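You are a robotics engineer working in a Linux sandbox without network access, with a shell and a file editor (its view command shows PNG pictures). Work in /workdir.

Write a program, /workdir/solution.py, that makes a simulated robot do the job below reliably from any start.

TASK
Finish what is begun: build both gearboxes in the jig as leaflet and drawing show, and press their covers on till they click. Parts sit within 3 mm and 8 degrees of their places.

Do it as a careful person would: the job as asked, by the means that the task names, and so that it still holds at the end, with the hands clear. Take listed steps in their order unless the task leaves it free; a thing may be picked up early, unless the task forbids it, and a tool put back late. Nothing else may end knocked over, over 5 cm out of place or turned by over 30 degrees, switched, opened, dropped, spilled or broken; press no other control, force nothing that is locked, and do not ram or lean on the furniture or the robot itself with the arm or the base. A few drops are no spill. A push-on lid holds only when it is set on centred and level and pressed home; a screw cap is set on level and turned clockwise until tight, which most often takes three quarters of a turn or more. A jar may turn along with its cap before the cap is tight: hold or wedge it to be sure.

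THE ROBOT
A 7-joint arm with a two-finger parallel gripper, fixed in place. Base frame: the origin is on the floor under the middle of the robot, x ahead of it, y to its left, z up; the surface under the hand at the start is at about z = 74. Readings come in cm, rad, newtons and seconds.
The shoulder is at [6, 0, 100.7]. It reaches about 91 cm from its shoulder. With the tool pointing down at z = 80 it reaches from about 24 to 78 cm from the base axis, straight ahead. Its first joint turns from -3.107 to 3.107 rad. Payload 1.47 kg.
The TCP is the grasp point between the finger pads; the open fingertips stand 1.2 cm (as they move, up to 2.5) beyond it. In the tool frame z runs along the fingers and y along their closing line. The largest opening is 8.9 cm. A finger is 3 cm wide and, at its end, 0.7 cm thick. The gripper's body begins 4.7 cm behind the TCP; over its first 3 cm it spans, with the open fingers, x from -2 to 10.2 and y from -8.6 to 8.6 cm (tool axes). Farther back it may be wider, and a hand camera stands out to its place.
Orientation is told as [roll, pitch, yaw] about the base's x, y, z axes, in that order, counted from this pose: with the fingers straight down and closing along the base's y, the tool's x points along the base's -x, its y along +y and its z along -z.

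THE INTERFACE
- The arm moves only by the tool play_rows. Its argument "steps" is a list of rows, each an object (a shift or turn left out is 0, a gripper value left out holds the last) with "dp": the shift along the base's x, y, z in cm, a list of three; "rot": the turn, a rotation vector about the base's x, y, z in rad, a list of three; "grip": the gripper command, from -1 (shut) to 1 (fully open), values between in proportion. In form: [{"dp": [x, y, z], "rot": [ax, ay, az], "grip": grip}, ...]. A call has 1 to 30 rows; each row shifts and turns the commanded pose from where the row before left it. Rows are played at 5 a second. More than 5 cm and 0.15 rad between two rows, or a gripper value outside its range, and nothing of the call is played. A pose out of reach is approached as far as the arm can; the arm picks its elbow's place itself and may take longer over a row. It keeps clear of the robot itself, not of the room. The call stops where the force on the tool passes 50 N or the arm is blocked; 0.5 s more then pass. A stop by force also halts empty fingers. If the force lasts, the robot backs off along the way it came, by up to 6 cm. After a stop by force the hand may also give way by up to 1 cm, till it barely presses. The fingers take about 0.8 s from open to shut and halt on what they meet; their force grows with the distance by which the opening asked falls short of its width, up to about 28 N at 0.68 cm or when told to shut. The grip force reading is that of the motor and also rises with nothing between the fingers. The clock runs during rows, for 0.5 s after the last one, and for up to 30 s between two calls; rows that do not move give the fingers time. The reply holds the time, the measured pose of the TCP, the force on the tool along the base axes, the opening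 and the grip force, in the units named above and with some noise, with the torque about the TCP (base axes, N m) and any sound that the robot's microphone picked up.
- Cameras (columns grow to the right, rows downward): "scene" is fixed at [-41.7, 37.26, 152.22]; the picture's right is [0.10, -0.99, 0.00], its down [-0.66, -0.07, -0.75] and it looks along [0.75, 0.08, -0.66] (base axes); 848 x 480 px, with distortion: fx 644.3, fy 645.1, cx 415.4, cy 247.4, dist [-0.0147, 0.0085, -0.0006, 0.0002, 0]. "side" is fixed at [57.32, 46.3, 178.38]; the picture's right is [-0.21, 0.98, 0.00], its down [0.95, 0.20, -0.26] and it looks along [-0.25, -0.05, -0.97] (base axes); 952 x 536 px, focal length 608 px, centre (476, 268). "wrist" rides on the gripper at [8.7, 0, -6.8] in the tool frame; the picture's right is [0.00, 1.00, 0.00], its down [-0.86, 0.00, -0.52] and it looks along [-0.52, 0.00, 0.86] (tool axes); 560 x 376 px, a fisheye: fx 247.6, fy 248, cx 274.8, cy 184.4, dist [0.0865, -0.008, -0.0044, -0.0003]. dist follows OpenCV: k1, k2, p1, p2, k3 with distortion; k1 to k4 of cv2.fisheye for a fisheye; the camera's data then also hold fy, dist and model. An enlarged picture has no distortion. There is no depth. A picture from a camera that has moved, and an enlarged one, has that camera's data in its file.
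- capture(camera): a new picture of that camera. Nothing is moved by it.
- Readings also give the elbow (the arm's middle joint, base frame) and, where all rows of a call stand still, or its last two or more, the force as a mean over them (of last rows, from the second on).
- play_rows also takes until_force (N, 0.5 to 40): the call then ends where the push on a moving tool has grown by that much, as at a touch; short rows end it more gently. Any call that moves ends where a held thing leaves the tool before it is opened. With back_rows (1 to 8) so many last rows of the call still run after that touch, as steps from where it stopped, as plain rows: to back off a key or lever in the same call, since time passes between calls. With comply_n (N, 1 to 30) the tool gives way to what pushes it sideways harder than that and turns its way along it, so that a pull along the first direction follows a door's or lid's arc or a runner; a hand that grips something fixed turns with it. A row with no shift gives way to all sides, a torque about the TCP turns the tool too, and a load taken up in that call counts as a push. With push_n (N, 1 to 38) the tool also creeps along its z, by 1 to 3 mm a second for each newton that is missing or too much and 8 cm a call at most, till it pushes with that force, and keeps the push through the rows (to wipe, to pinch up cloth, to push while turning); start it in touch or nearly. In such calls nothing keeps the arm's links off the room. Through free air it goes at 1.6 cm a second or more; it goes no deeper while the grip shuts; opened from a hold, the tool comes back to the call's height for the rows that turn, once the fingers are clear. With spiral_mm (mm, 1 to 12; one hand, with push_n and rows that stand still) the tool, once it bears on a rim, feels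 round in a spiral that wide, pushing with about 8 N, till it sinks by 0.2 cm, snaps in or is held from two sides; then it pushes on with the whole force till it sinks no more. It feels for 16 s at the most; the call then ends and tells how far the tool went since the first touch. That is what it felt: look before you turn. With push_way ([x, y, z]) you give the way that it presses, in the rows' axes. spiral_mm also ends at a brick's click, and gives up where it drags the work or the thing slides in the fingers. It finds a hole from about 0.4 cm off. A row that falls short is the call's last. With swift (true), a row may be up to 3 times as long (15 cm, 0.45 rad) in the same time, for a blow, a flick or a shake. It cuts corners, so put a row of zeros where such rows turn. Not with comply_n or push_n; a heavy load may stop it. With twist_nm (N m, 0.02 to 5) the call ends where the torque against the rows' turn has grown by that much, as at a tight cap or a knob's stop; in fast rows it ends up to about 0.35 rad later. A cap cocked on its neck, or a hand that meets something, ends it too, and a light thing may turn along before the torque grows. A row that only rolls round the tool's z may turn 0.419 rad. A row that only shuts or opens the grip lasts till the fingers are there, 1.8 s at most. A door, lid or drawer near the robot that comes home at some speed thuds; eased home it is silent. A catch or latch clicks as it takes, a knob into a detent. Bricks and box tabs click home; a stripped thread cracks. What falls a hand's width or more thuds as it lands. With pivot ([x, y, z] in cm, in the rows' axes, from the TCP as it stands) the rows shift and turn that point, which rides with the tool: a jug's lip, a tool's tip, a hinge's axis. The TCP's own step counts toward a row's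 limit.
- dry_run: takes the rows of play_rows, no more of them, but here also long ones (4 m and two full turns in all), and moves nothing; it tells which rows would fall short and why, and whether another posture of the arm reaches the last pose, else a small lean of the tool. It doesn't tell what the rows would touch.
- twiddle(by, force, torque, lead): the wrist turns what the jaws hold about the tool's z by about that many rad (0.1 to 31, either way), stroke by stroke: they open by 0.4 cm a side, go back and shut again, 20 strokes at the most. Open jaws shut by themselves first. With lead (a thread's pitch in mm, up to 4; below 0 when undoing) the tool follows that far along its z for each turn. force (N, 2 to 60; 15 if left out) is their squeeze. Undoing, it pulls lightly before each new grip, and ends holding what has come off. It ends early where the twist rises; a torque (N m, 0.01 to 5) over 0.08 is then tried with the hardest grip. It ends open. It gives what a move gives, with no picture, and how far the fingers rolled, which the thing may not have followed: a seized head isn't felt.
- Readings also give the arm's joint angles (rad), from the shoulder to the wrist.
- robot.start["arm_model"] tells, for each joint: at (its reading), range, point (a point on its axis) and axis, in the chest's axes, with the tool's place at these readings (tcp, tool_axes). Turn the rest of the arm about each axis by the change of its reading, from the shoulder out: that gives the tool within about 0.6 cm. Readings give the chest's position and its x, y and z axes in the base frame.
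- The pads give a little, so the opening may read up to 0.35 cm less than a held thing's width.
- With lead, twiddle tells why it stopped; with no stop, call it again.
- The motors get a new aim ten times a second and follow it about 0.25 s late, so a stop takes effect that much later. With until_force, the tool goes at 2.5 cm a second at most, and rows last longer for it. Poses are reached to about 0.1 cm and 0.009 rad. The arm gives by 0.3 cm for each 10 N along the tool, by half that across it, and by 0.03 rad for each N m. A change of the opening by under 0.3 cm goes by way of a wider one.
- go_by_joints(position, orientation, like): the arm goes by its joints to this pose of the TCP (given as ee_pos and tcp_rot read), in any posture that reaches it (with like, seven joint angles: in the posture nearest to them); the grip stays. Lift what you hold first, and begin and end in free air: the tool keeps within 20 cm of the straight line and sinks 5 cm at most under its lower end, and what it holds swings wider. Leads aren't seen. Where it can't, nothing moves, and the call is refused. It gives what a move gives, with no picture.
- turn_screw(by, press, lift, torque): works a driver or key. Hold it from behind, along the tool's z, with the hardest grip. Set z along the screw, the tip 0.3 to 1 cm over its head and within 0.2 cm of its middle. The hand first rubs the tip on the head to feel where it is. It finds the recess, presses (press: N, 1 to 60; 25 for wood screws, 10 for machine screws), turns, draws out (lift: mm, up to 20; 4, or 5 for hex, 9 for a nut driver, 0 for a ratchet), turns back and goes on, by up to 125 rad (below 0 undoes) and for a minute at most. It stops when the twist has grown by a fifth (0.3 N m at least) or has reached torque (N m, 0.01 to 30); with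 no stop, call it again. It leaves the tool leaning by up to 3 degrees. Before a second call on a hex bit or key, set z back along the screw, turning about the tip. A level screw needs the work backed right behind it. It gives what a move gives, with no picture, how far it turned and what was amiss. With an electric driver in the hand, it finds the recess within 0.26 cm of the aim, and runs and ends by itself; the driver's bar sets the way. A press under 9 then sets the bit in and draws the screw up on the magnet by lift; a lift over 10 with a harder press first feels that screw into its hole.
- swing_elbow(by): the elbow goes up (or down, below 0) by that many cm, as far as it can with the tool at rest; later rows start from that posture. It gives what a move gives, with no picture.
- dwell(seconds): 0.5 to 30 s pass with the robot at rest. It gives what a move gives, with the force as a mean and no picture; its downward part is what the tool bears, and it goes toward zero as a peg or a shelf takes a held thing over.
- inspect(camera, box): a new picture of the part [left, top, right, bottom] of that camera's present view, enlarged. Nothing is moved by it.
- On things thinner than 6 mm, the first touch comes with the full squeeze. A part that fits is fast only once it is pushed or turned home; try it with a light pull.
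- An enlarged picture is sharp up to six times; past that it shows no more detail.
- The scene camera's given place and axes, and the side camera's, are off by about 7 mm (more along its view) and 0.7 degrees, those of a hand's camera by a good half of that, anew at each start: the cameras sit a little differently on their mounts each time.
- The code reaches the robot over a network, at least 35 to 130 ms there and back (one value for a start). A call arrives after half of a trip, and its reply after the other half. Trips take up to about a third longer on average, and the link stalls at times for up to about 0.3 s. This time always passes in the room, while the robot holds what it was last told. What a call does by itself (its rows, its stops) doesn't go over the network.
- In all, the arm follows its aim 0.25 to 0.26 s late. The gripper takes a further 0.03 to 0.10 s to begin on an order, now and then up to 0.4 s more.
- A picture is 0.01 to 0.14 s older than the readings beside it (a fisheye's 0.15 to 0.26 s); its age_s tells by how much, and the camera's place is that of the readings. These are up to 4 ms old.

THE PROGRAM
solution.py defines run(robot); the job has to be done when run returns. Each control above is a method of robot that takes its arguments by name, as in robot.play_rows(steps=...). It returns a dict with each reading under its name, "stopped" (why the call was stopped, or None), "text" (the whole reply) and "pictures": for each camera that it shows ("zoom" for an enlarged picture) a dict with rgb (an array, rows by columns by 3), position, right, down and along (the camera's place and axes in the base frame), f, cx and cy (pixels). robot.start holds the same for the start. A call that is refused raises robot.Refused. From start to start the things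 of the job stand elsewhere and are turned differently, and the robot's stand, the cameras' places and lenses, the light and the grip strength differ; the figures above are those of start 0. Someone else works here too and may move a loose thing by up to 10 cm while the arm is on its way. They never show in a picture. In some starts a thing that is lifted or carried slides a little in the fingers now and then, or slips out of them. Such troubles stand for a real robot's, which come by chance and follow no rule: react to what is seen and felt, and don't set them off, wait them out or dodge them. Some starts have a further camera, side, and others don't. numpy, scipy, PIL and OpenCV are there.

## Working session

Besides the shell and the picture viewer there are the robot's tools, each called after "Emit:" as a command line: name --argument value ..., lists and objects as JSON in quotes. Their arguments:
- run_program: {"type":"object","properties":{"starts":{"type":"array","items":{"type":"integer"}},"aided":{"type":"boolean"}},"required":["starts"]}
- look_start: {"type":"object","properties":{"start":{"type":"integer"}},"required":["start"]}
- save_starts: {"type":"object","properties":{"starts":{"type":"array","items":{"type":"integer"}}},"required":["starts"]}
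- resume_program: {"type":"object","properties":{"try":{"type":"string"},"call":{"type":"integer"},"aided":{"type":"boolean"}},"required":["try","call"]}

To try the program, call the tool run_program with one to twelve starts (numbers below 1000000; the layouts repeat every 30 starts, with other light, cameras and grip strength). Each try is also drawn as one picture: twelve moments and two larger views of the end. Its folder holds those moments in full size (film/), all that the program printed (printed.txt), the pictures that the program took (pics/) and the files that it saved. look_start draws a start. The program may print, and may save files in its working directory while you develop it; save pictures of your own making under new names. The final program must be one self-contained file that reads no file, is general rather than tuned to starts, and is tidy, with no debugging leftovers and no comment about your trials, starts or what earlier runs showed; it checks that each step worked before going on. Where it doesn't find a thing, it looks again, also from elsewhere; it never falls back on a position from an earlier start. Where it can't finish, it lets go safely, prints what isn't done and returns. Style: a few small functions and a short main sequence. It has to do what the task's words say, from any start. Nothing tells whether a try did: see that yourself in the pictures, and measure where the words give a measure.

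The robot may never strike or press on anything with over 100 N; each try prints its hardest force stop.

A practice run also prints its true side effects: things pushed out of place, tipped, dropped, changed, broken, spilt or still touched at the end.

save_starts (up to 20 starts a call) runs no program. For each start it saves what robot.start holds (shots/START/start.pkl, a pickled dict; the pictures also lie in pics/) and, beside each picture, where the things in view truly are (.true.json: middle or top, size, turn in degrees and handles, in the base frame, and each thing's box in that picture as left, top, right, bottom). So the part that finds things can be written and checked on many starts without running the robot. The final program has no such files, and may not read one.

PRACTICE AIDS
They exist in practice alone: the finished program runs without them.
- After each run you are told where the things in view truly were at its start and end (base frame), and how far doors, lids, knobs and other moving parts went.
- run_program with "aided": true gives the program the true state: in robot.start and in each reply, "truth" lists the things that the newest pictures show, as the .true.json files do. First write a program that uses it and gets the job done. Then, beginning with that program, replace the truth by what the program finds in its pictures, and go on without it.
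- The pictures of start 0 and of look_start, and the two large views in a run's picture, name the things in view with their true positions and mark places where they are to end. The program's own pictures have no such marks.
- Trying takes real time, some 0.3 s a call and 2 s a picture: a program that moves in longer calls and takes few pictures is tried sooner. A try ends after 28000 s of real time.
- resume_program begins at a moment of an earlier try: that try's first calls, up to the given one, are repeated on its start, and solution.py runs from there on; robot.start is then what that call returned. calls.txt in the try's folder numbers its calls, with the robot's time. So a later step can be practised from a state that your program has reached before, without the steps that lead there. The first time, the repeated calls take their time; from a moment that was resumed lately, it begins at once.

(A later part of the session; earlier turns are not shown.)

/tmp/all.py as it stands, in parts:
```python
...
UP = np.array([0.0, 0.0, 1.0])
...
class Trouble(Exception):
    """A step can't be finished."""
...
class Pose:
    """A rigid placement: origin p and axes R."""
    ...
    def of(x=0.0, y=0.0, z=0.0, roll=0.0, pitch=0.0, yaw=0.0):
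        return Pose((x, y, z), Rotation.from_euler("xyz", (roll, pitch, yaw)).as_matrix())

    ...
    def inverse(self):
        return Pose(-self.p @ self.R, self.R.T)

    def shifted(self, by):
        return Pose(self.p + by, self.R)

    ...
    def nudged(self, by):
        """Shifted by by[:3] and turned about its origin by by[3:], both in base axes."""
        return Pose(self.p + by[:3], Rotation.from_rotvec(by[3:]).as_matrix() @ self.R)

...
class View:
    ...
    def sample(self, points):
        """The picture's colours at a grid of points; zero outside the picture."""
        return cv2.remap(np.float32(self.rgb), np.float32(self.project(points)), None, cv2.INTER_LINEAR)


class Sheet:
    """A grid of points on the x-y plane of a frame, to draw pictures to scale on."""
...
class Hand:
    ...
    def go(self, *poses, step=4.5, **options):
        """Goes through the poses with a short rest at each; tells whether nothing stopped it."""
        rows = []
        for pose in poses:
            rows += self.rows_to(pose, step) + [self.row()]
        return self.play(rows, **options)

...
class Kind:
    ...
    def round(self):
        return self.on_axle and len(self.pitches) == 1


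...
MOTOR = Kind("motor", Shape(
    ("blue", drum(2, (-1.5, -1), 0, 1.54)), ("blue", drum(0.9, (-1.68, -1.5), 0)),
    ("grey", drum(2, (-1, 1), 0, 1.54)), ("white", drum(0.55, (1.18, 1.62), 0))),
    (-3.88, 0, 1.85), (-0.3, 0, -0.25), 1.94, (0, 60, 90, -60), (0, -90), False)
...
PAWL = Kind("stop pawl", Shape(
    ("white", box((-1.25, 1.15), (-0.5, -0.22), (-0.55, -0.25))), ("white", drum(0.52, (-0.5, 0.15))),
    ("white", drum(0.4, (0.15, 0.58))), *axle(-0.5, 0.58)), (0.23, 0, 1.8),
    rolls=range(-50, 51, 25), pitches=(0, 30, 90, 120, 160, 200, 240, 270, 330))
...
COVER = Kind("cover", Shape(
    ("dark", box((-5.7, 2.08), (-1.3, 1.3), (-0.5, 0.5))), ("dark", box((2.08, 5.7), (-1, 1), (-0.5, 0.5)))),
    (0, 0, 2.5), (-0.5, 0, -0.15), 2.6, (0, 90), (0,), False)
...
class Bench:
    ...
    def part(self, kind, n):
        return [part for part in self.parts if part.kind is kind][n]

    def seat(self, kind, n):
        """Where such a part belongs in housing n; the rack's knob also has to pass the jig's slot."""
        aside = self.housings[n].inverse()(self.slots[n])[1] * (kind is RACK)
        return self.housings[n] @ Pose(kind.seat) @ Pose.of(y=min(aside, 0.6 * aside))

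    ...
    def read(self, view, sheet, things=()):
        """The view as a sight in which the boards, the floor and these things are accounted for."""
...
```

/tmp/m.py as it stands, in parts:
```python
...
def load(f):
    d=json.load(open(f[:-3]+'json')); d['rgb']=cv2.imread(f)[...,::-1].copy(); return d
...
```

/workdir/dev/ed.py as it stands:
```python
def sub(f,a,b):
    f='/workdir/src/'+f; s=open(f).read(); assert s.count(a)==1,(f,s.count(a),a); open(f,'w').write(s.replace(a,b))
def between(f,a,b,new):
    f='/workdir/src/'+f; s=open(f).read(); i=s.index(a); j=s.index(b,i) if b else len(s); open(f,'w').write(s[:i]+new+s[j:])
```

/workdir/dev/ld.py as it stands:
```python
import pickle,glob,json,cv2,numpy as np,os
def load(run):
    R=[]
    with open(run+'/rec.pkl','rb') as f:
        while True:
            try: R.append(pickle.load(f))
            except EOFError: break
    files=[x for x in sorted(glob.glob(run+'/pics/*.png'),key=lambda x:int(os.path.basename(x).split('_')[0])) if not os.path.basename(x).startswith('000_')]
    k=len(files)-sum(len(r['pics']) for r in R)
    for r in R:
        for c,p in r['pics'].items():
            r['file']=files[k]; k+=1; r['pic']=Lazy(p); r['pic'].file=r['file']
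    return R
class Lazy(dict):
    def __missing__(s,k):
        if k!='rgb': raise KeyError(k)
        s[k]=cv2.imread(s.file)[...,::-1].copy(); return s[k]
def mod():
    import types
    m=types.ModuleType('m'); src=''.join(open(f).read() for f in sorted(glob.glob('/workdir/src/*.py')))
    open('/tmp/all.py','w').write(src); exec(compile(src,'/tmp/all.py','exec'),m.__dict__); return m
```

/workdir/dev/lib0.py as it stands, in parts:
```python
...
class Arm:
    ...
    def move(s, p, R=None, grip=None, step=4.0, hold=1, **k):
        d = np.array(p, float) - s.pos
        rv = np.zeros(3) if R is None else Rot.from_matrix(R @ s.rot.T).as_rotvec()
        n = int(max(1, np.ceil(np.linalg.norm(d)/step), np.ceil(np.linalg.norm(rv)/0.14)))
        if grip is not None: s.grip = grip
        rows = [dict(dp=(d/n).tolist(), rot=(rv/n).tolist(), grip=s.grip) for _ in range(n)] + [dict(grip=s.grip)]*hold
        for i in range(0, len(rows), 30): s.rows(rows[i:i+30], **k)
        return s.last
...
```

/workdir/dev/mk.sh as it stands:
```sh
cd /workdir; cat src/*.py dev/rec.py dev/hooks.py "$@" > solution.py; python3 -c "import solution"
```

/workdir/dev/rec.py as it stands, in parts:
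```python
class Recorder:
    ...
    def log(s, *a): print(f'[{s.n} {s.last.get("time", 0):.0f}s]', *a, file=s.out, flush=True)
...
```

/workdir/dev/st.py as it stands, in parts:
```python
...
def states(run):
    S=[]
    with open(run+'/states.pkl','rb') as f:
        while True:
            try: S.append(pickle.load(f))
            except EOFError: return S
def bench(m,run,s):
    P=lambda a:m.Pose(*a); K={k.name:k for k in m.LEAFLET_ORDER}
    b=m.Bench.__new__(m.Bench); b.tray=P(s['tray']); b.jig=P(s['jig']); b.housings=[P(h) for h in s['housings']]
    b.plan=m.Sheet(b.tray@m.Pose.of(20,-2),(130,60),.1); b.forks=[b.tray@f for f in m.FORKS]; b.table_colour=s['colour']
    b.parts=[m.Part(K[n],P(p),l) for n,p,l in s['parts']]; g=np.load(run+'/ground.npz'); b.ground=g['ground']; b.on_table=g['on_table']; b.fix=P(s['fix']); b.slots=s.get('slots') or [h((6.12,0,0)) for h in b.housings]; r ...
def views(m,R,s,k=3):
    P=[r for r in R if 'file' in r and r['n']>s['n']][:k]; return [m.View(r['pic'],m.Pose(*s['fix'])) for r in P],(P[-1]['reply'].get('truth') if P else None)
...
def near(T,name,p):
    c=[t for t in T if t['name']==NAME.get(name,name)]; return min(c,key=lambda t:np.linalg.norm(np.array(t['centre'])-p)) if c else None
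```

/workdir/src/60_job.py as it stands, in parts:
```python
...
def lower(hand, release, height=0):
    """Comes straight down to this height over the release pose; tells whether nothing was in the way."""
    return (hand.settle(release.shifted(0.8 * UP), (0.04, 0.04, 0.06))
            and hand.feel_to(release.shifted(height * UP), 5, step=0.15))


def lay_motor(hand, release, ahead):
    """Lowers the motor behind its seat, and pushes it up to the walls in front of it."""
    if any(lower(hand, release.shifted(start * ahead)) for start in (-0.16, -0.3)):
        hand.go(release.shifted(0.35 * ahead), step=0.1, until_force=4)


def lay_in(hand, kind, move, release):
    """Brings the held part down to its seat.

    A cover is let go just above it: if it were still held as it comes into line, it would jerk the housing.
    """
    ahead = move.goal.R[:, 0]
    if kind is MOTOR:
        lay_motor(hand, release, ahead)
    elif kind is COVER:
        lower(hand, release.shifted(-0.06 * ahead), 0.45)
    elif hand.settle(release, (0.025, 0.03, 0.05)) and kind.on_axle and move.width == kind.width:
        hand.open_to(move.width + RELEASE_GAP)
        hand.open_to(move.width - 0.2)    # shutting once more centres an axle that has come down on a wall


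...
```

```bash
cd /workdir && ls -d runs/03*/ | cut -d_ -f1 | uniq -c | tr '\n' ' '; cat > dev/t_miss.py <<'E'
import sys,re,glob; sys.path.insert(0,'/workdir/dev')
from st import *
m=mod(); tot={}
for run in sorted(glob.glob('runs/0[23]*')):
    if int(run[5:8])<int(sys.argv[1]): continue
    try: T=open(run+'/log.txt').read().splitlines()
    except OSError: continue
    first=None
    for i,l in enumerate(T):
        g=re.search(r'install (crown|step|stop|cam) \w+ (\d)',l)
        if g: first=g[1]; continue
        if first and ('felt '+first in l or 'FELT HIGH '+first in l):
            t=tot.setdefault(first,[0,0]); t[0]+=1
            if 'HIGH' in l:
                t[1]+=1; nx=[x for x in T[i+1:i+4] if 'measure' in x or 'housing' in x]
                v=[np.array(re.search(r'\[([-\d\. ]+)\] y(-?\d+)',x)[1].split(),float) for x in nx if 'NONE' not in x and 'none' not in x]
                y=[int(re.search(r'\] y(-?\d+)',x)[1]) for x in nx if 'NONE' not in x and 'none' not in x]
                if len(v)==2:
                    s=np.cos(np.radians(y[1])); K={'crown':-1.73,'step':-.76,'stop':.23,'cam':1.25}[first]
                    print(run[5:],first,l.split()[-1],'dx %.2f dy %.2f z %.2f'%((v[0][0]-v[1][0])*s-K,(v[0][1]-v[1][1])*s,v[0][2]),'yaw',(y[0]-y[1]+180)%360-180,re.search(r'tilt \d+',nx[0])[0],nx[0].split()[-1], 'herr',nx[1].split('err')[-1])
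            first=None
print(tot)
E
python3 dev/t_miss.py 28
```

```text
      4 runs/030       8 runs/031       1 runs/032       1 runs/033       2 runs/034       2 runs/035       4 runs/036       8 runs/037       8 runs/038      12 runs/039 030_start56 crown 0.17 dx 0.16 dy -0.05 z 2.04 yaw -10 tilt 8 t83 herr  [-0.05 -0.02]
030_start62 crown 0.16 dx 0.10 dy -0.05 z 2.02 yaw -5 tilt 7 t83 herr  [-0.06  0.04]
031_start67 crown 0.17 dx 0.15 dy -0.07 z 2.04 yaw -10 tilt 8 t83 herr  [0.12 0.05]
031_start67 crown 0.17 dx 0.16 dy -0.04 z 2.03 yaw -11 tilt 8 t83 herr  [0.11 0.02]
031_start68 crown 0.17 dx 0.01 dy 0.04 z 2.18 yaw -9 tilt 1 t90 herr  [ 0.13 -0.  ]
031_start69 crown 0.17 dx -0.14 dy -0.12 z 2.06 yaw -8 tilt 8 t98 herr  [0.08 0.09]
031_start73 crown 0.18 dx 0.00 dy -0.07 z 1.87 yaw 0 tilt 0 t90 herr  [-0.05  0.06]
034_start70 crown 0.16 dx 0.42 dy -0.02 z 2.11 yaw -1 tilt 1 t90 herr  [ 0.08 -0.03]
034_start72 crown 0.19 dx 0.22 dy 0.06 z 2.11 yaw 4 tilt 1 t90 herr  [-0.01  0.05]
035_start74 crown 0.16 dx 0.03 dy -0.03 z 2.10 yaw -9 tilt 0 t90 herr  [-0.08  0.03]
035_start74 crown 0.19 dx 0.51 dy -0.02 z 2.14 yaw 4 tilt 0 t90 herr  [-0.04 -0.05]
036_start76 cam 0.17 dx 0.00 dy 0.02 z 1.90 yaw 0 tilt 1 t90 herr  [0.09 0.07]
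036_start78 cam 0.17 dx -0.02 dy -0.19 z 1.99 yaw -1 tilt 8 t97 herr  [ 0.13 -0.07]
038_start86 crown 0.13 dx 0.89 dy -0.09 z 2.09 yaw 6 tilt 7 t83 herr  [-0.01  0.04]
038_start89 crown 0.16 dx -0.10 dy -0.09 z 2.04 yaw -7 tilt 8 t98 herr  [-0.06  0.  ]
038_start89 crown 0.16 dx 0.16 dy -0.08 z 2.02 yaw -9 tilt 8 t83 herr  [0.01 0.  ]
{'crown': [64, 14], 'stop': [64, 0], 'step': [63, 0], 'cam': [62, 2]}
```

```bash
cd /workdir && cat > dev/t_miss2.py <<'E'
import sys,re,glob; sys.path.insert(0,'/workdir/dev')
from st import *
m=mod(); out=[]
def recs(run):
    R=[]
    with open(run+'/rec.pkl','rb') as f:
        while True:
            try: R.append(pickle.load(f))
            except EOFError: return R
for run in sorted(glob.glob('runs/0[23]*')):
    if int(run[5:8])<int(sys.argv[1]): continue
    try: T=open(run+'/log.txt').read().splitlines(); S=states(run); R=recs(run)
    except OSError: continue
    first=None
    for i,l in enumerate(T):
        g=re.search(r'install crown \w+ (\d)',l)
        if g: first=int(g[1])+1; continue
        if first and ('felt crown' in l or 'FELT HIGH crown' in l):
            n=int(l[1:].split()[0]); s=[s for s in S if s['n']<n and s['kind']=='carry'][-1]
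            H=m.Pose(*s['housings'][first-1]); tray=m.Pose(*s['tray']); first=None
            tr=[r['reply']['truth'] for r in R if r['n']>n and r['reply'].get('truth')][:3]; tr=sum(tr,[])
            h=near(tr,'housing half',H.p); mo=near(tr,'motor',H((-3.88,0,1.85)))
            if not h or not mo: continue
            HT=m.Pose(h['centre'],H.R); d=HT.inverse()(mo['centre']); e=HT.inverse()(H.p)
            yaw=(mo['yaw']-h['yaw']+90)%180-90; hy=(np.degrees(H.yaw)-h['yaw']+90)%180-90
            out.append(('HIGH' in l,d[0],d[1],yaw,e[0],e[1],hy,d[1]+1.5*np.radians(yaw)-e[1]))
print(mo)
o=np.array(out,float)
for k in (0,1): print(k,(o[:,0]==k).sum(),o[o[:,0]==k].mean(0).round(3),o[o[:,0]==k].std(0).round(3))
print(o[o[:,0]==1])
E
python3 dev/t_miss2.py 20
```

```text
{'name': 'can motor', 'centre': [42.3, -5.3, 75.9], 'size': [3.2, 1.9, 1.5], 'yaw': -90.0, 'tilt': 0, 'foot_top_z': [75.1, 76.6]}
0 99 [ 0.   -3.8   0.    0.01  0.03 -0.01  0.02  0.01] [0.   0.06 0.07 0.58 0.06 0.06 0.22 0.05]
1 21 [ 1.   -3.77  0.06 -0.05  0.02  0.   -0.01  0.06] [0.   0.04 0.07 0.57 0.07 0.06 0.24 0.05]
[[ 1.   -3.75  0.07  0.   -0.02  0.02  0.07  0.06]
 [ 1.   -3.75  0.2  -1.    0.02  0.11 -0.12  0.07]
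 [ 1.   -3.75  0.06  0.   -0.07 -0.11 -0.21  0.17]
 [ 1.   -3.75  0.04  0.   -0.08 -0.05 -0.48  0.09]
 [ 1.   -3.75 -0.06 -1.    0.14 -0.02  0.1  -0.07]
 [ 1.   -3.75 -0.09  0.    0.15 -0.09 -0.27 -0.  ]
 [ 1.   -3.75 -0.02  1.    0.1  -0.01  0.76  0.01]
 [ 1.   -3.75  0.06  0.   -0.05  0.01 -0.09  0.06]
 [ 1.   -3.82  0.14  0.   -0.04  0.05 -0.08  0.09]
 [ 1.   -3.82  0.14  0.    0.1   0.03 -0.03  0.11]
 [ 1.   -3.75  0.06  0.    0.08  0.01 -0.15  0.05]
 [ 1.   -3.75  0.08  0.    0.09  0.01  0.14  0.07]
 [ 1.   -3.75  0.09 -1.    0.08  0.    0.32  0.06]
 [ 1.   -3.82  0.    0.   -0.1  -0.01  0.03  0.01]
 [ 1.   -3.89  0.08  0.    0.07 -0.01  0.09  0.09]
 [ 1.   -3.75  0.15  1.    0.    0.1   0.09  0.08]
 [ 1.   -3.8   0.09 -1.   -0.06  0.01 -0.22  0.05]
 [ 1.   -3.8   0.1   0.   -0.04 -0.05 -0.07  0.15]
 [ 1.   -3.75  0.08  0.   -0.01  0.11  0.07 -0.04]
 [ 1.   -3.82 -0.01  0.   -0.04 -0.03 -0.11  0.02]
 [ 1.   -3.68 -0.    1.    0.03 -0.05 -0.06  0.08]]
```

```bash
cd /workdir && cat > /tmp/e3.py <<'E'
import sys; sys.path.insert(0,'/workdir/dev')
from ed import *
between('60_job.py','def lay_motor(','def lay_in(','''def lay_motor(hand, release, seat):
    """Lowers the motor behind its seat, and pushes it up to the walls in front, its pinion clear of the crown wheel."""
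    if any(lower(hand, release.shifted(start * seat.R[:, 0])) for start in (-0.16, -0.3)):
        hand.go(release.shifted(seat.R @ (0.35, -0.18, 0)), step=0.1, until_force=4)


''')
sub('60_job.py','''    ahead = move.goal.R[:, 0]
    if kind is MOTOR:
        lay_motor(hand, release, ahead)
    elif kind is COVER:
        lower(hand, release.shifted(-0.06 * ahead), 0.45)''','''    if kind is MOTOR:
        lay_motor(hand, release, move.goal)
    elif kind is COVER:
        lower(hand, release.shifted(-0.06 * move.goal.R[:, 0]), 0.45)''')
E
python3 /tmp/e3.py; cat > dev/exp_crown.py <<'E'


_in = install
def install(b, part, n):
    if part.kind is PAWL: raise Trouble('the test is over')
    _in(b, part, n)
E
bash dev/mk.sh dev/exp_crown.py; rm -rf runs/038*/pics; df -h /workdir | tail -1
```

```text
/dev/vda        252G  2.9G   79G   4% /
```

Emit:
run_program --starts '[56,62,67,68,69,70,72,74]' --aided true

```text
start 56: the program ran to its end; ended at 441 s after 296 calls; force stops 0; side effects: none; picture: runs/042_start56/film.png
truly, at the start (base frame, cm): housing half middle [50.1, 30.2, 75.4], turned -45.0 degrees; can motor middle [46.8, 21.4, 74.8], turned -39.0 degrees; crown wheel middle [33.0, 52.7, 75.6], turned -45.0 degrees; stop pawl middle [36.1, 49.6, 75.5], turned -45.0 degrees; step wheel middle [39.3, 46.4, 75.6], turned -45.0 degrees; cam wheel middle [42.4, 43.3, 75.6], turned -45.0 degrees; slide rack middle [40.5, 27.0, 74.3], turned -13.0 degrees; housing half middle [47.0, 27.1, 75.4], turned -45.0 degrees; can motor middle [28.9, 28.0, 74.8], turned 96.0 degrees; crown wheel middle [29.5, 49.1, 75.6], turned -45.0 degrees; stop pawl middle [32.6, 46.0, 75.5], turned -45.0 degrees; step wheel middle [35.7, 42.9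, 75.6], turned -45.0 degrees; cam wheel middle [38.8, 39.8, 75.6], turned -45.0 degrees; slide rack middle [72.8, 12.8, 74.3], turned -134.0 degrees; housing cover middle [40.7, 15.0, 74.5], turned -11.0 degrees; housing cover middle [60.5, 28.7, 74.5], turned 127.0 degrees
truly, at the end (base frame, cm): housing half middle [50.2, 30.2, 75.4], turned -45.0 degrees; can motor middle [44.4, 29.5, 75.9], turned -44.0 degrees; crown wheel middle [48.9, 31.3, 75.8], turned -45.0 degrees; stop pawl middle [36.1, 49.6, 75.5], turned -45.0 degrees; step wheel middle [39.3, 46.4, 75.6], turned -45.0 degrees; cam wheel middle [42.4, 43.3, 75.6], turned -45.0 degrees; slide rack middle [40.5, 27.0, 74.3], turned -13.0 degrees; housing half middle [47.1, 26.9, 75.4], turned -45.0 degrees; can motor middle [47.4, 32.9, 75.9], turned -47.0 degrees; crown wheel middle [45.8, 28.1, 75.8], turned -45.0 degrees; stop pawl middle [32.6, 46.0, 75.5], turned -45.0 degrees; step wheel middle [35.7, 42.9, 75.6], turned -45.0 degrees; cam wheel middle [38.8, 39.8, 75.6], turned -45.0 degrees; slide rack middle [72.8, 12.8, 74.3], turned -134.0 degrees; housing cover middle [40.7, 15.0, 74.5], turned -11.0 degrees; housing cover middle [60.5, 28.7, 74.5], turned 127.0 degrees
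Stopped, as the test is over. Not done: stop pawl 1, stop pawl 2, step wheel 1, step wheel 2, cam wheel 1, cam wheel 2, rack 1, rack 2, cover 1, cover 2

start 62: the program ran to its end; ended at 410 s after 291 calls; force stops 0; side effects: none; picture: runs/042_start62/film.png
truly, at the start (base frame, cm): housing half middle [43.0, 37.2, 75.4], turned -45.0 degrees; can motor middle [23.2, 30.1, 74.8], turned -24.0 degrees; crown wheel middle [26.0, 59.7, 75.6], turned -45.0 degrees; stop pawl middle [29.1, 56.6, 75.5], turned -45.0 degrees; step wheel middle [32.2, 53.5, 75.6], turned -45.0 degrees; cam wheel middle [35.3, 50.4, 75.6], turned -45.0 degrees; slide rack middle [47.0, 41.3, 74.3], turned 100.0 degrees; housing half middle [39.9, 34.1, 75.4], turned -45.0 degrees; can motor middle [30.8, 40.5, 74.8], turned -40.0 degrees; crown wheel middle [22.4, 56.2, 75.6], turned -45.0 degrees; stop pawl middle [25.5, 53.1, 75.5], turned -45.0 degrees; step wheel middle [28.6, 50.0, 75.6], turned -45.0 degrees; cam wheel middle [31.8, 46.9, 75.6], turned -45.0 degrees; slide rack middle [29.9, 34.3, 74.3], turned -164.0 degrees; housing cover middle [53.8, 10.4, 74.5], turned -111.0 degrees; housing cover middle [43.5, 15.4, 74.5], turned 16.0 degrees
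truly, at the end (base frame, cm): housing half middle [43.1, 37.0, 75.4], turned -45.0 degrees; can motor middle [40.4, 39.7, 75.9], turned -44.0 degrees; crown wheel middle [41.9, 38.2, 75.8], turned -45.0 degrees; stop pawl middle [29.1, 56.6, 75.5], turned -45.0 degrees; step wheel middle [32.2, 53.5, 75.6], turned -45.0 degrees; cam wheel middle [35.3, 50.4, 75.6], turned -45.0 degrees; slide rack middle [47.0, 41.3, 74.3], turned 100.0 degrees; housing half middle [40.1, 34.0, 75.4], turned -45.0 degrees; can motor middle [37.3, 36.8, 75.9], turned -43.0 degrees; crown wheel middle [38.9, 35.2, 75.8], turned -46.0 degrees; stop pawl middle [25.5, 53.1, 75.5], turned -45.0 degrees; step wheel middle [28.6, 50.0, 75.6], turned -45.0 degrees; cam wheel middle [31.8, 46.9, 75.6], turned -45.0 degrees; slide rack middle [29.9, 34.3, 74.3], turned -164.0 degrees; housing cover middle [53.8, 10.4, 74.5], turned -111.0 degrees; housing cover middle [43.5, 15.4, 74.5], turned 16.0 degrees
Stopped, as the test is over. Not done: stop pawl 1, stop pawl 2, step wheel 1, step wheel 2, cam wheel 1, cam wheel 2, rack 1, rack 2, cover 1, cover 2

start 67: the program ran to its end; ended at 321 s after 216 calls; force stops 0; side effects: none; picture: runs/042_start67/film.png
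truly, at the start (base frame, cm): housing half middle [57.2, 30.2, 75.4], turned -45.0 degrees; can motor middle [39.5, 24.6, 74.8], turned -45.0 degrees; crown wheel middle [40.1, 52.7, 75.6], turned -45.0 degrees; stop pawl middle [43.2, 49.6, 75.5], turned -45.0 degrees; step wheel middle [46.3, 46.4, 75.6], turned -45.0 degrees; cam wheel middle [49.4, 43.3, 75.6], turned -45.0 degrees; slide rack middle [53.0, 38.7, 74.3], turned -170.0 degrees; housing half middle [54.0, 27.0, 75.4], turned -45.0 degrees; can motor middle [46.5, 26.7, 74.8], turned -29.0 degrees; crown wheel middle [36.6, 49.1, 75.6], turned -45.0 degrees; stop pawl middle [39.7, 46.0, 75.5], turned -45.0 degrees; step wheel middle [42.8, 42.9, 75.6], turned -45.0 degrees; cam wheel middle [45.9, 39.8, 75.6], turned -45.0 degrees; slide rack middle [50.7, 22.0, 74.3], turned 22.0 degrees; housing cover middle [72.1, 13.0, 74.5], turned -139.0 degrees; housing cover middle [52.1, 13.8, 74.5], turned -113.0 degrees
truly, at the end (base frame, cm): housing half middle [57.2, 30.0, 75.4], turned -45.0 degrees; can motor middle [54.5, 32.6, 75.9], turned -44.0 degrees; crown wheel middle [56.0, 31.2, 75.8], turned -43.0 degrees; stop pawl middle [43.2, 49.6, 75.5], turned -45.0 degrees; step wheel middle [46.3, 46.4, 75.6], turned -45.0 degrees; cam wheel middle [49.4, 43.3, 75.6], turned -45.0 degrees; slide rack middle [53.0, 38.7, 74.3], turned -170.0 degrees; housing half middle [54.1, 26.9, 75.4], turned -44.0 degrees; can motor middle [51.3, 29.6, 75.9], turned -44.0 degrees; crown wheel middle [52.9, 28.1, 75.8], turned -45.0 degrees; stop pawl middle [39.7, 46.0, 75.5], turned -45.0 degrees; step wheel middle [42.8, 42.9, 75.6], turned -45.0 degrees; cam wheel middle [45.9, 39.8, 75.6], turned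 -45.0 degrees; slide rack middle [50.7, 22.0, 74.3], turned 22.0 degrees; housing cover middle [72.1, 13.0, 74.5], turned -139.0 degrees; housing cover middle [52.1, 13.8, 74.5], turned -113.0 degrees
Stopped, as the test is over. Not done: stop pawl 1, stop pawl 2, step wheel 1, step wheel 2, cam wheel 1, cam wheel 2, rack 1, rack 2, cover 1, cover 2

start 68: the program ran to its end; ended at 366 s after 240 calls; force stops 0; side effects: none; picture: runs/042_start68/film.png
truly, at the start (base frame, cm): housing half middle [43.0, 30.2, 75.4], turned -45.0 degrees; can motor middle [35.9, 17.3, 74.8], turned 134.0 degrees; crown wheel middle [26.0, 52.7, 75.6], turned -45.0 degrees; stop pawl middle [29.1, 49.6, 75.5], turned -45.0 degrees; step wheel middle [32.2, 46.5, 75.6], turned -45.0 degrees; cam wheel middle [35.3, 43.3, 75.6], turned -45.0 degrees; slide rack middle [30.8, 32.1, 74.3], turned -84.0 degrees; housing half middle [39.9, 27.1, 75.4], turned -45.0 degrees; can motor middle [13.0, 55.3, 74.8], turned -4.0 degrees; crown wheel middle [22.4, 49.1, 75.6], turned -45.0 degrees; stop pawl middle [25.5, 46.0, 75.5], turned -45.0 degrees; step wheel middle [28.6, 42.9, 75.6], turned -45.0 degrees; cam wheel middle [31.8, 39.8, 75.6], turned -45.0 degrees; slide rack middle [52.4, 3.5, 74.3], turned -111.0 degrees; housing cover middle [54.4, 22.2, 74.5], turned 132.0 degrees; housing cover middle [43.4, 7.5, 74.5], turned 73.0 degrees
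truly, at the end (base frame, cm): housing half middle [43.2, 30.1, 75.4], turned -45.0 degrees; can motor middle [37.5, 29.6, 75.9], turned -46.0 degrees; crown wheel middle [39.0, 28.2, 75.8], turned -45.0 degrees; stop pawl middle [29.1, 49.6, 75.5], turned -45.0 degrees; step wheel middle [32.2, 46.5, 75.6], turned -45.0 degrees; cam wheel middle [35.3, 43.3, 75.6], turned -45.0 degrees; slide rack middle [30.8, 32.1, 74.3], turned -84.0 degrees; housing half middle [40.1, 27.0, 75.4], turned -45.0 degrees; can motor middle [40.4, 32.8, 75.9], turned -45.0 degrees; crown wheel middle [41.9, 31.3, 75.8], turned -45.0 degrees; stop pawl middle [25.5, 46.0, 75.5], turned -45.0 degrees; step wheel middle [28.6, 42.9, 75.6], turned -45.0 degrees; cam wheel middle [31.8, 39.8, 75.6], turned -45.0 degrees; slide rack middle [52.4, 3.5, 74.3], turned -111.0 degrees; housing cover middle [54.4, 22.2, 74.5], turned 132.0 degrees; housing cover middle [43.4, 7.5, 74.5], turned 73.0 degrees
Stopped, as the test is over. Not done: stop pawl 1, stop pawl 2, step wheel 1, step wheel 2, cam wheel 1, cam wheel 2, rack 1, rack 2, cover 1, cover 2

start 69: the program ran to its end; ended at 402 s after 259 calls; force stops 0; side effects: none; picture: runs/042_start69/film.png
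truly, at the start (base frame, cm): housing half middle [43.0, 44.3, 75.4], turned -45.0 degrees; can motor middle [34.9, 64.2, 74.8], turned -59.0 degrees; crown wheel middle [26.0, 66.8, 75.6], turned -45.0 degrees; stop pawl middle [29.1, 63.7, 75.5], turned -45.0 degrees; step wheel middle [32.2, 60.6, 75.6], turned -45.0 degrees; cam wheel middle [35.3, 57.5, 75.6], turned -45.0 degrees; slide rack middle [68.8, 22.0, 74.3], turned 158.0 degrees; housing half middle [39.9, 41.2, 75.4], turned -45.0 degrees; can motor middle [25.8, 42.7, 74.8], turned 114.0 degrees; crown wheel middle [22.4, 63.3, 75.6], turned -45.0 degrees; stop pawl middle [25.5, 60.2, 75.5], turned -45.0 degrees; step wheel middle [28.6, 57.1, 75.6], turned -45.0 degrees; cam wheel middle [31.8, 53.9, 75.6], turned -45.0 degrees; slide rack middle [60.2, 20.8, 74.3], turned 162.0 degrees; housing cover middle [33.4, 34.3, 74.5], turned 158.0 degrees; housing cover middle [49.8, 25.7, 74.5], turned -25.0 degrees
truly, at the end (base frame, cm): housing half middle [43.2, 44.2, 75.4], turned -45.0 degrees; can motor middle [37.3, 43.7, 75.9], turned -44.0 degrees; crown wheel middle [41.9, 45.4, 75.8], turned -45.0 degrees; stop pawl middle [29.1, 63.7, 75.5], turned -45.0 degrees; step wheel middle [32.2, 60.6, 75.6], turned -45.0 degrees; cam wheel middle [35.3, 57.5, 75.6], turned -45.0 degrees; slide rack middle [68.8, 22.0, 74.3], turned 158.0 degrees; housing half middle [40.0, 41.0, 75.4], turned -45.0 degrees; can motor middle [40.5, 46.8, 75.9], turned -45.0 degrees; crown wheel middle [38.8, 42.2, 75.8], turned -45.0 degrees; stop pawl middle [25.5, 60.2, 75.5], turned -45.0 degrees; step wheel middle [28.6, 57.1, 75.6], turned -45.0 degrees; cam wheel middle [31.8, 53.9, 75.6], turned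 -45.0 degrees; slide rack middle [60.2, 20.8, 74.3], turned 162.0 degrees; housing cover middle [33.4, 34.3, 74.5], turned 158.0 degrees; housing cover middle [49.8, 25.7, 74.5], turned -25.0 degrees
Stopped, as the test is over. Not done: stop pawl 1, stop pawl 2, step wheel 1, step wheel 2, cam wheel 1, cam wheel 2, rack 1, rack 2, cover 1, cover 2

start 70: the program ran to its end; ended at 386 s after 264 calls; force stops 0; side effects: none; picture: runs/042_start70/film.png
truly, at the start (base frame, cm): housing half middle [39.5, 33.7, 75.4], turned -45.0 degrees; can motor middle [38.5, 41.3, 74.8], turned 31.0 degrees; crown wheel middle [22.4, 56.2, 75.6], turned -45.0 degrees; stop pawl middle [25.5, 53.1, 75.5], turned -45.0 degrees; step wheel middle [28.6, 50.0, 75.6], turned -45.0 degrees; cam wheel middle [31.8, 46.9, 75.6], turned -45.0 degrees; slide rack middle [49.0, 34.1, 74.3], turned 108.0 degrees; housing half middle [36.4, 30.6, 75.4], turned -45.0 degrees; can motor middle [30.1, 28.4, 74.8], turned -101.0 degrees; crown wheel middle [18.9, 52.7, 75.6], turned -45.0 degrees; stop pawl middle [22.0, 49.6, 75.5], turned -45.0 degrees; step wheel middle [25.1, 46.5, 75.6], turned -45.0 degrees; cam wheel middle [28.2, 43.3, 75.6], turned -45.0 degrees; slide rack middle [28.0, 21.6, 74.3], turned -99.0 degrees; housing cover middle [42.2, 14.7, 74.5], turned -142.0 degrees; housing cover middle [52.8, 21.9, 74.5], turned -28.0 degrees
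truly, at the end (base frame, cm): housing half middle [39.6, 33.5, 75.4], turned -45.0 degrees; can motor middle [37.0, 36.2, 75.9], turned -44.0 degrees; crown wheel middle [38.4, 34.7, 75.8], turned -46.0 degrees; stop pawl middle [25.5, 53.1, 75.5], turned -45.0 degrees; step wheel middle [28.6, 50.0, 75.6], turned -45.0 degrees; cam wheel middle [31.8, 46.9, 75.6], turned -45.0 degrees; slide rack middle [49.0, 34.1, 74.3], turned 108.0 degrees; housing half middle [36.5, 30.5, 75.4], turned -45.0 degrees; can motor middle [33.9, 33.2, 75.9], turned -43.0 degrees; crown wheel middle [35.3, 31.7, 75.8], turned -45.0 degrees; stop pawl middle [22.0, 49.6, 75.5], turned -45.0 degrees; step wheel middle [25.1, 46.5, 75.6], turned -45.0 degrees; cam wheel middle [28.2, 43.3, 75.6], turned -45.0 degrees; slide rack middle [28.0, 21.6, 74.3], turned -99.0 degrees; housing cover middle [42.2, 14.7, 74.5], turned -142.0 degrees; housing cover middle [52.8, 21.9, 74.5], turned -28.0 degrees
Stopped, as the test is over. Not done: stop pawl 1, stop pawl 2, step wheel 1, step wheel 2, cam wheel 1, cam wheel 2, rack 1, rack 2, cover 1, cover 2

start 72: the program ran to its end; ended at 356 s after 228 calls; force stops 0; side effects: none; picture: runs/042_start72/film.png
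truly, at the start (base frame, cm): housing half middle [50.1, 30.2, 75.4], turned -45.0 degrees; can motor middle [15.3, 48.7, 74.8], turned -70.0 degrees; crown wheel middle [33.0, 52.7, 75.6], turned -45.0 degrees; stop pawl middle [36.1, 49.6, 75.5], turned -45.0 degrees; step wheel middle [39.3, 46.4, 75.6], turned -45.0 degrees; cam wheel middle [42.4, 43.3, 75.6], turned -45.0 degrees; slide rack middle [55.6, 17.2, 74.3], turned 159.0 degrees; housing half middle [47.0, 27.1, 75.4], turned -45.0 degrees; can motor middle [15.4, 37.0, 74.8], turned -4.0 degrees; crown wheel middle [29.5, 49.1, 75.6], turned -45.0 degrees; stop pawl middle [32.6, 46.0, 75.5], turned -45.0 degrees; step wheel middle [35.7, 42.9, 75.6], turned -45.0 degrees; cam wheel middle [38.8, 39.8, 75.6], turned -45.0 degrees; slide rack middle [50.9, 3.9, 74.3], turned 25.0 degrees; housing cover middle [42.1, 15.0, 74.5], turned 99.0 degrees; housing cover middle [79.0, 5.3, 74.5], turned 29.0 degrees
truly, at the end (base frame, cm): housing half middle [50.2, 30.0, 75.4], turned -45.0 degrees; can motor middle [44.4, 29.5, 75.9], turned -46.0 degrees; crown wheel middle [49.0, 31.2, 75.8], turned -45.0 degrees; stop pawl middle [36.1, 49.6, 75.5], turned -45.0 degrees; step wheel middle [39.3, 46.4, 75.6], turned -45.0 degrees; cam wheel middle [42.4, 43.3, 75.6], turned -45.0 degrees; slide rack middle [55.6, 17.2, 74.3], turned 159.0 degrees; housing half middle [47.1, 26.9, 75.4], turned -45.0 degrees; can motor middle [47.5, 32.6, 75.9], turned -45.0 degrees; crown wheel middle [45.9, 28.0, 75.8], turned -45.0 degrees; stop pawl middle [32.6, 46.0, 75.5], turned -45.0 degrees; step wheel middle [35.7, 42.9, 75.6], turned -45.0 degrees; cam wheel middle [38.8, 39.8, 75.6], turned -45.0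 degrees; slide rack middle [50.9, 3.9, 74.3], turned 25.0 degrees; housing cover middle [42.1, 15.0, 74.5], turned 99.0 degrees; housing cover middle [79.0, 5.3, 74.5], turned 29.0 degrees
Stopped, as the test is over. Not done: stop pawl 1, stop pawl 2, step wheel 1, step wheel 2, cam wheel 1, cam wheel 2, rack 1, rack 2, cover 1, cover 2

start 74: the program ran to its end; ended at 362 s after 247 calls; force stops 0; side effects: none; picture: runs/042_start74/film.png
truly, at the start (base frame, cm): housing half middle [46.8, -4.1, 75.4], turned -90.0 degrees; can motor middle [36.7, -1.2, 74.8], turned -21.0 degrees; crown wheel middle [50.6, 23.9, 75.6], turned -90.0 degrees; stop pawl middle [50.6, 19.5, 75.5], turned -90.0 degrees; step wheel middle [50.6, 15.1, 75.6], turned -90.0 degrees; cam wheel middle [50.6, 10.7, 75.6], turned -90.0 degrees; slide rack middle [36.0, -7.7, 74.3], turned 172.0 degrees; housing half middle [42.4, -4.1, 75.4], turned -90.0 degrees; can motor middle [37.7, 6.9, 74.8], turned -123.0 degrees; crown wheel middle [45.6, 23.9, 75.6], turned -90.0 degrees; stop pawl middle [45.6, 19.5, 75.5], turned -90.0 degrees; step wheel middle [45.6, 15.1, 75.6], turned -90.0 degrees; cam wheel middle [45.6, 10.7, 75.6], turned -90.0 degrees; slide rack middle [55.1, -21.7, 74.3], turned -76.0 degrees; housing cover middle [40.8, -19.8, 74.5], turned -110.0 degrees; housing cover middle [33.5, -34.9, 74.5], turned 139.0 degrees
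truly, at the end (base frame, cm): housing half middle [46.9, -4.3, 75.4], turned -90.0 degrees; can motor middle [42.4, -0.5, 75.9], turned -91.0 degrees; crown wheel middle [42.3, -2.6, 75.8], turned -90.0 degrees; stop pawl middle [50.6, 19.5, 75.5], turned -90.0 degrees; step wheel middle [50.6, 15.1, 75.6], turned -90.0 degrees; cam wheel middle [50.6, 10.7, 75.6], turned -90.0 degrees; slide rack middle [36.0, -7.7, 74.3], turned 172.0 degrees; housing half middle [42.3, -4.3, 75.4], turned -90.0 degrees; can motor middle [46.9, -0.5, 75.9], turned -93.0 degrees; crown wheel middle [46.8, -2.6, 75.8], turned -90.0 degrees; stop pawl middle [45.6, 19.5, 75.5], turned -90.0 degrees; step wheel middle [45.6, 15.1, 75.6], turned -90.0 degrees; cam wheel middle [45.6, 10.7, 75.6], turned -90.0 degrees; slide rack middle [55.1, -21.7, 74.3], turned -76.0 degrees; housing cover middle [40.8, -19.8, 74.5], turned -110.0 degrees; housing cover middle [33.5, -34.9, 74.5], turned 139.0 degrees
Stopped, as the test is over. Not done: stop pawl 1, stop pawl 2, step wheel 1, step wheel 2, cam wheel 1, cam wheel 2, rack 1, rack 2, cover 1, cover 2
```

```bash
cd /workdir && sed -i "s#runs/0\[23\]\*#runs/0[2345]*#" dev/t_miss.py dev/t_miss2.py && python3 dev/t_miss.py 42; python3 dev/t_miss2.py 42 | tail -n +2; python3 dev/brief.py runs/042* | cut -c1-300
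```

```text
042_start56 crown 0.18 dx -0.13 dy -0.17 z 2.04 yaw -9 tilt 7 t98 herr  [ 0.   -0.01]
{'crown': [16, 1]}
0 15 [ 0.   -3.79 -0.01  0.2   0.04 -0.01  0.04  0.01] [0.   0.07 0.05 1.27 0.08 0.04 0.23 0.08]
1 1 [ 1.   -3.75 -0.04  0.   -0.04 -0.05 -0.55  0.01] [0. 0. 0. 0. 0. 0. 0. 0.]
[[ 1.   -3.75 -0.04  0.   -0.04 -0.05 -0.55  0.01]]
== 042_start56 [296 441s] end 46 Stopped, as the test is over. Not done: stop pawl 1, stop pa
    moto1 109:NONE 109:sweep 122:stage | crow0 211:hi0.18 220:sqT
== 042_start62 [291 410s] end 37 Stopped, as the test is over. Not done: stop pawl 1, stop pa
    moto1 120:stage
== 042_start67 [216 320s] end 34 Stopped, as the test is over. Not done: stop pawl 1, stop pa
    
== 042_start68 [240 366s] end 33 Stopped, as the test is over. Not done: stop pawl 1, stop pa
    moto0 89:touch
== 042_start69 [259 402s] end 36 Stopped, as the test is over. Not done: stop pawl 1, stop pa
    moto1 119:stage
== 042_start70 [264 386s] end 34 Stopped, as the test is over. Not done: stop pawl 1, stop pa
    crow0 200:SETTLE
== 042_start72 [228 356s] end 33 Stopped, as the test is over. Not done: stop pawl 1, stop pa
    
== 042_start74 [247 362s] end 33 Stopped, as the test is over. Not done: stop pawl 1, stop pa
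    
```

```bash
cd /workdir && cat > dev/t_pin.py <<'E'
import sys; sys.path.insert(0,'/workdir/dev')
from st import *
m=mod(); ims=[]
for run in sys.argv[1:]:
    R=load(run); S=states(run)
    for i,s in enumerate(S[:-1]):
        if s['kind']!='examine': continue
        b=bench(m,run,s); part=b.parts[s['part']]
        if part.kind is not m.MOTOR: continue
        g=m.Pose(*s['guess']); n=[k for k in (0,1) if np.linalg.norm(b.seat(m.MOTOR,k).p-g.p)<.5]
        if not n: continue
        H=m.Pose(*S[i+1]['housings'][n[0]]); V,T=views(m,R,s)
        face=m.Sheet(H@m.Pose.of(-3.6,0,1.95),(4.6,3.0),.0105)
        im=(255*(V[0].sample(face.points)/255)**.6).astype(np.uint8)[::-1,:,::-1].copy(); h=im.shape[0]
        for y in (-.8,0,.37,.8,-1.15,1.15):
            r=int(round(h/2-.5-y/.0105)); im[r,250::3]=(0,0,255)
        cv2.putText(im,'%s %d'%(run[-2:],n[0]),(3,14),0,.5,(0,255,255)); ims.append(im)
while len(ims)%4: ims.append(ims[0]*0)
cv2.imwrite('v/a.jpg',np.vstack([np.hstack(ims[i:i+4]) for i in range(0,len(ims),4)]),[1,88])
E
python3 dev/t_pin.py runs/042*
```

```text
(no output)
```

View /workdir/v/a.jpg

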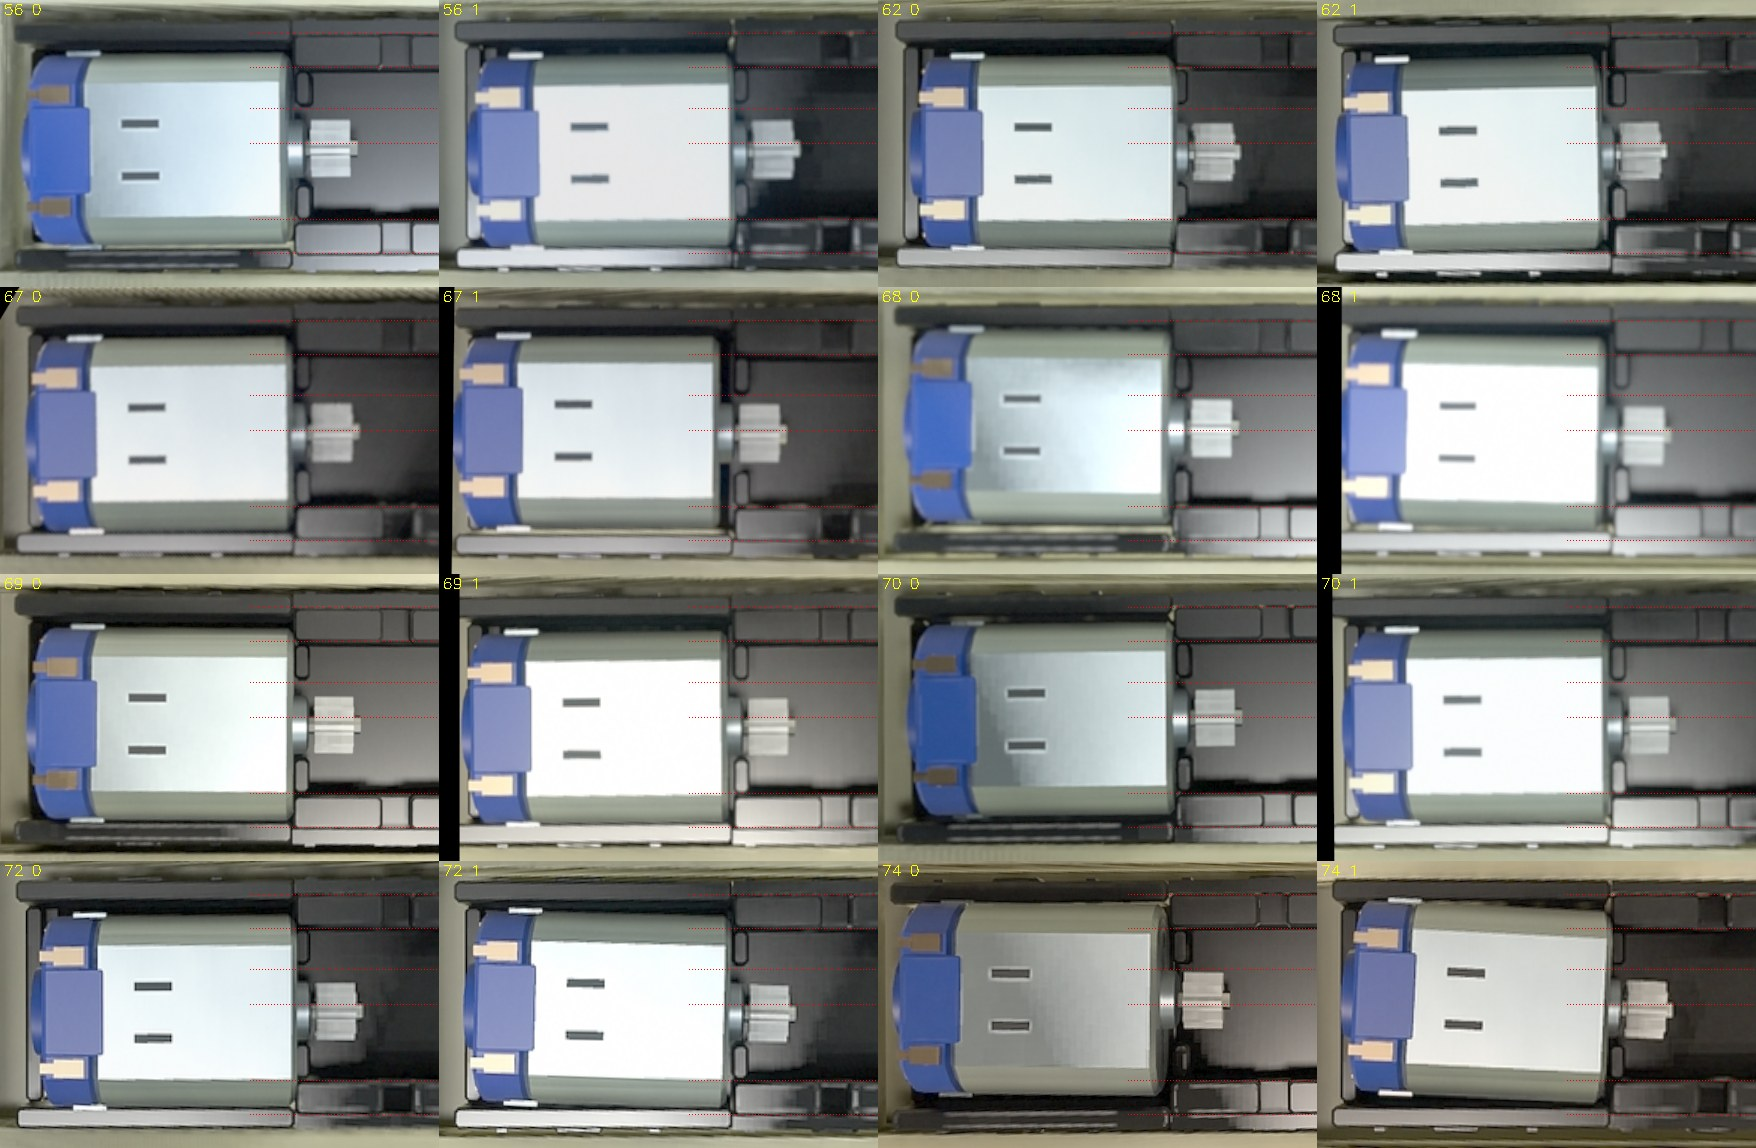

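```bash
cd /workdir && cat > /tmp/e4.py <<'E'
import sys; sys.path.insert(0,'/workdir/dev')
from ed import *
sub('60_job.py','hand.go(release.shifted(seat.R @ (0.35, -0.18, 0)), step=0.1, until_force=4)','hand.go(release.nudged(np.r_[seat.R @ (0.35, -0.16, 0), -0.025 * UP]), step=0.1, until_force=4)')
E
python3 /tmp/e4.py; bash dev/mk.sh; awk 'length>120{print FILENAME": "FNR}' src/*.py; rm -rf runs/042*/pics runs/041*/pics
```

```text
(no output)
```

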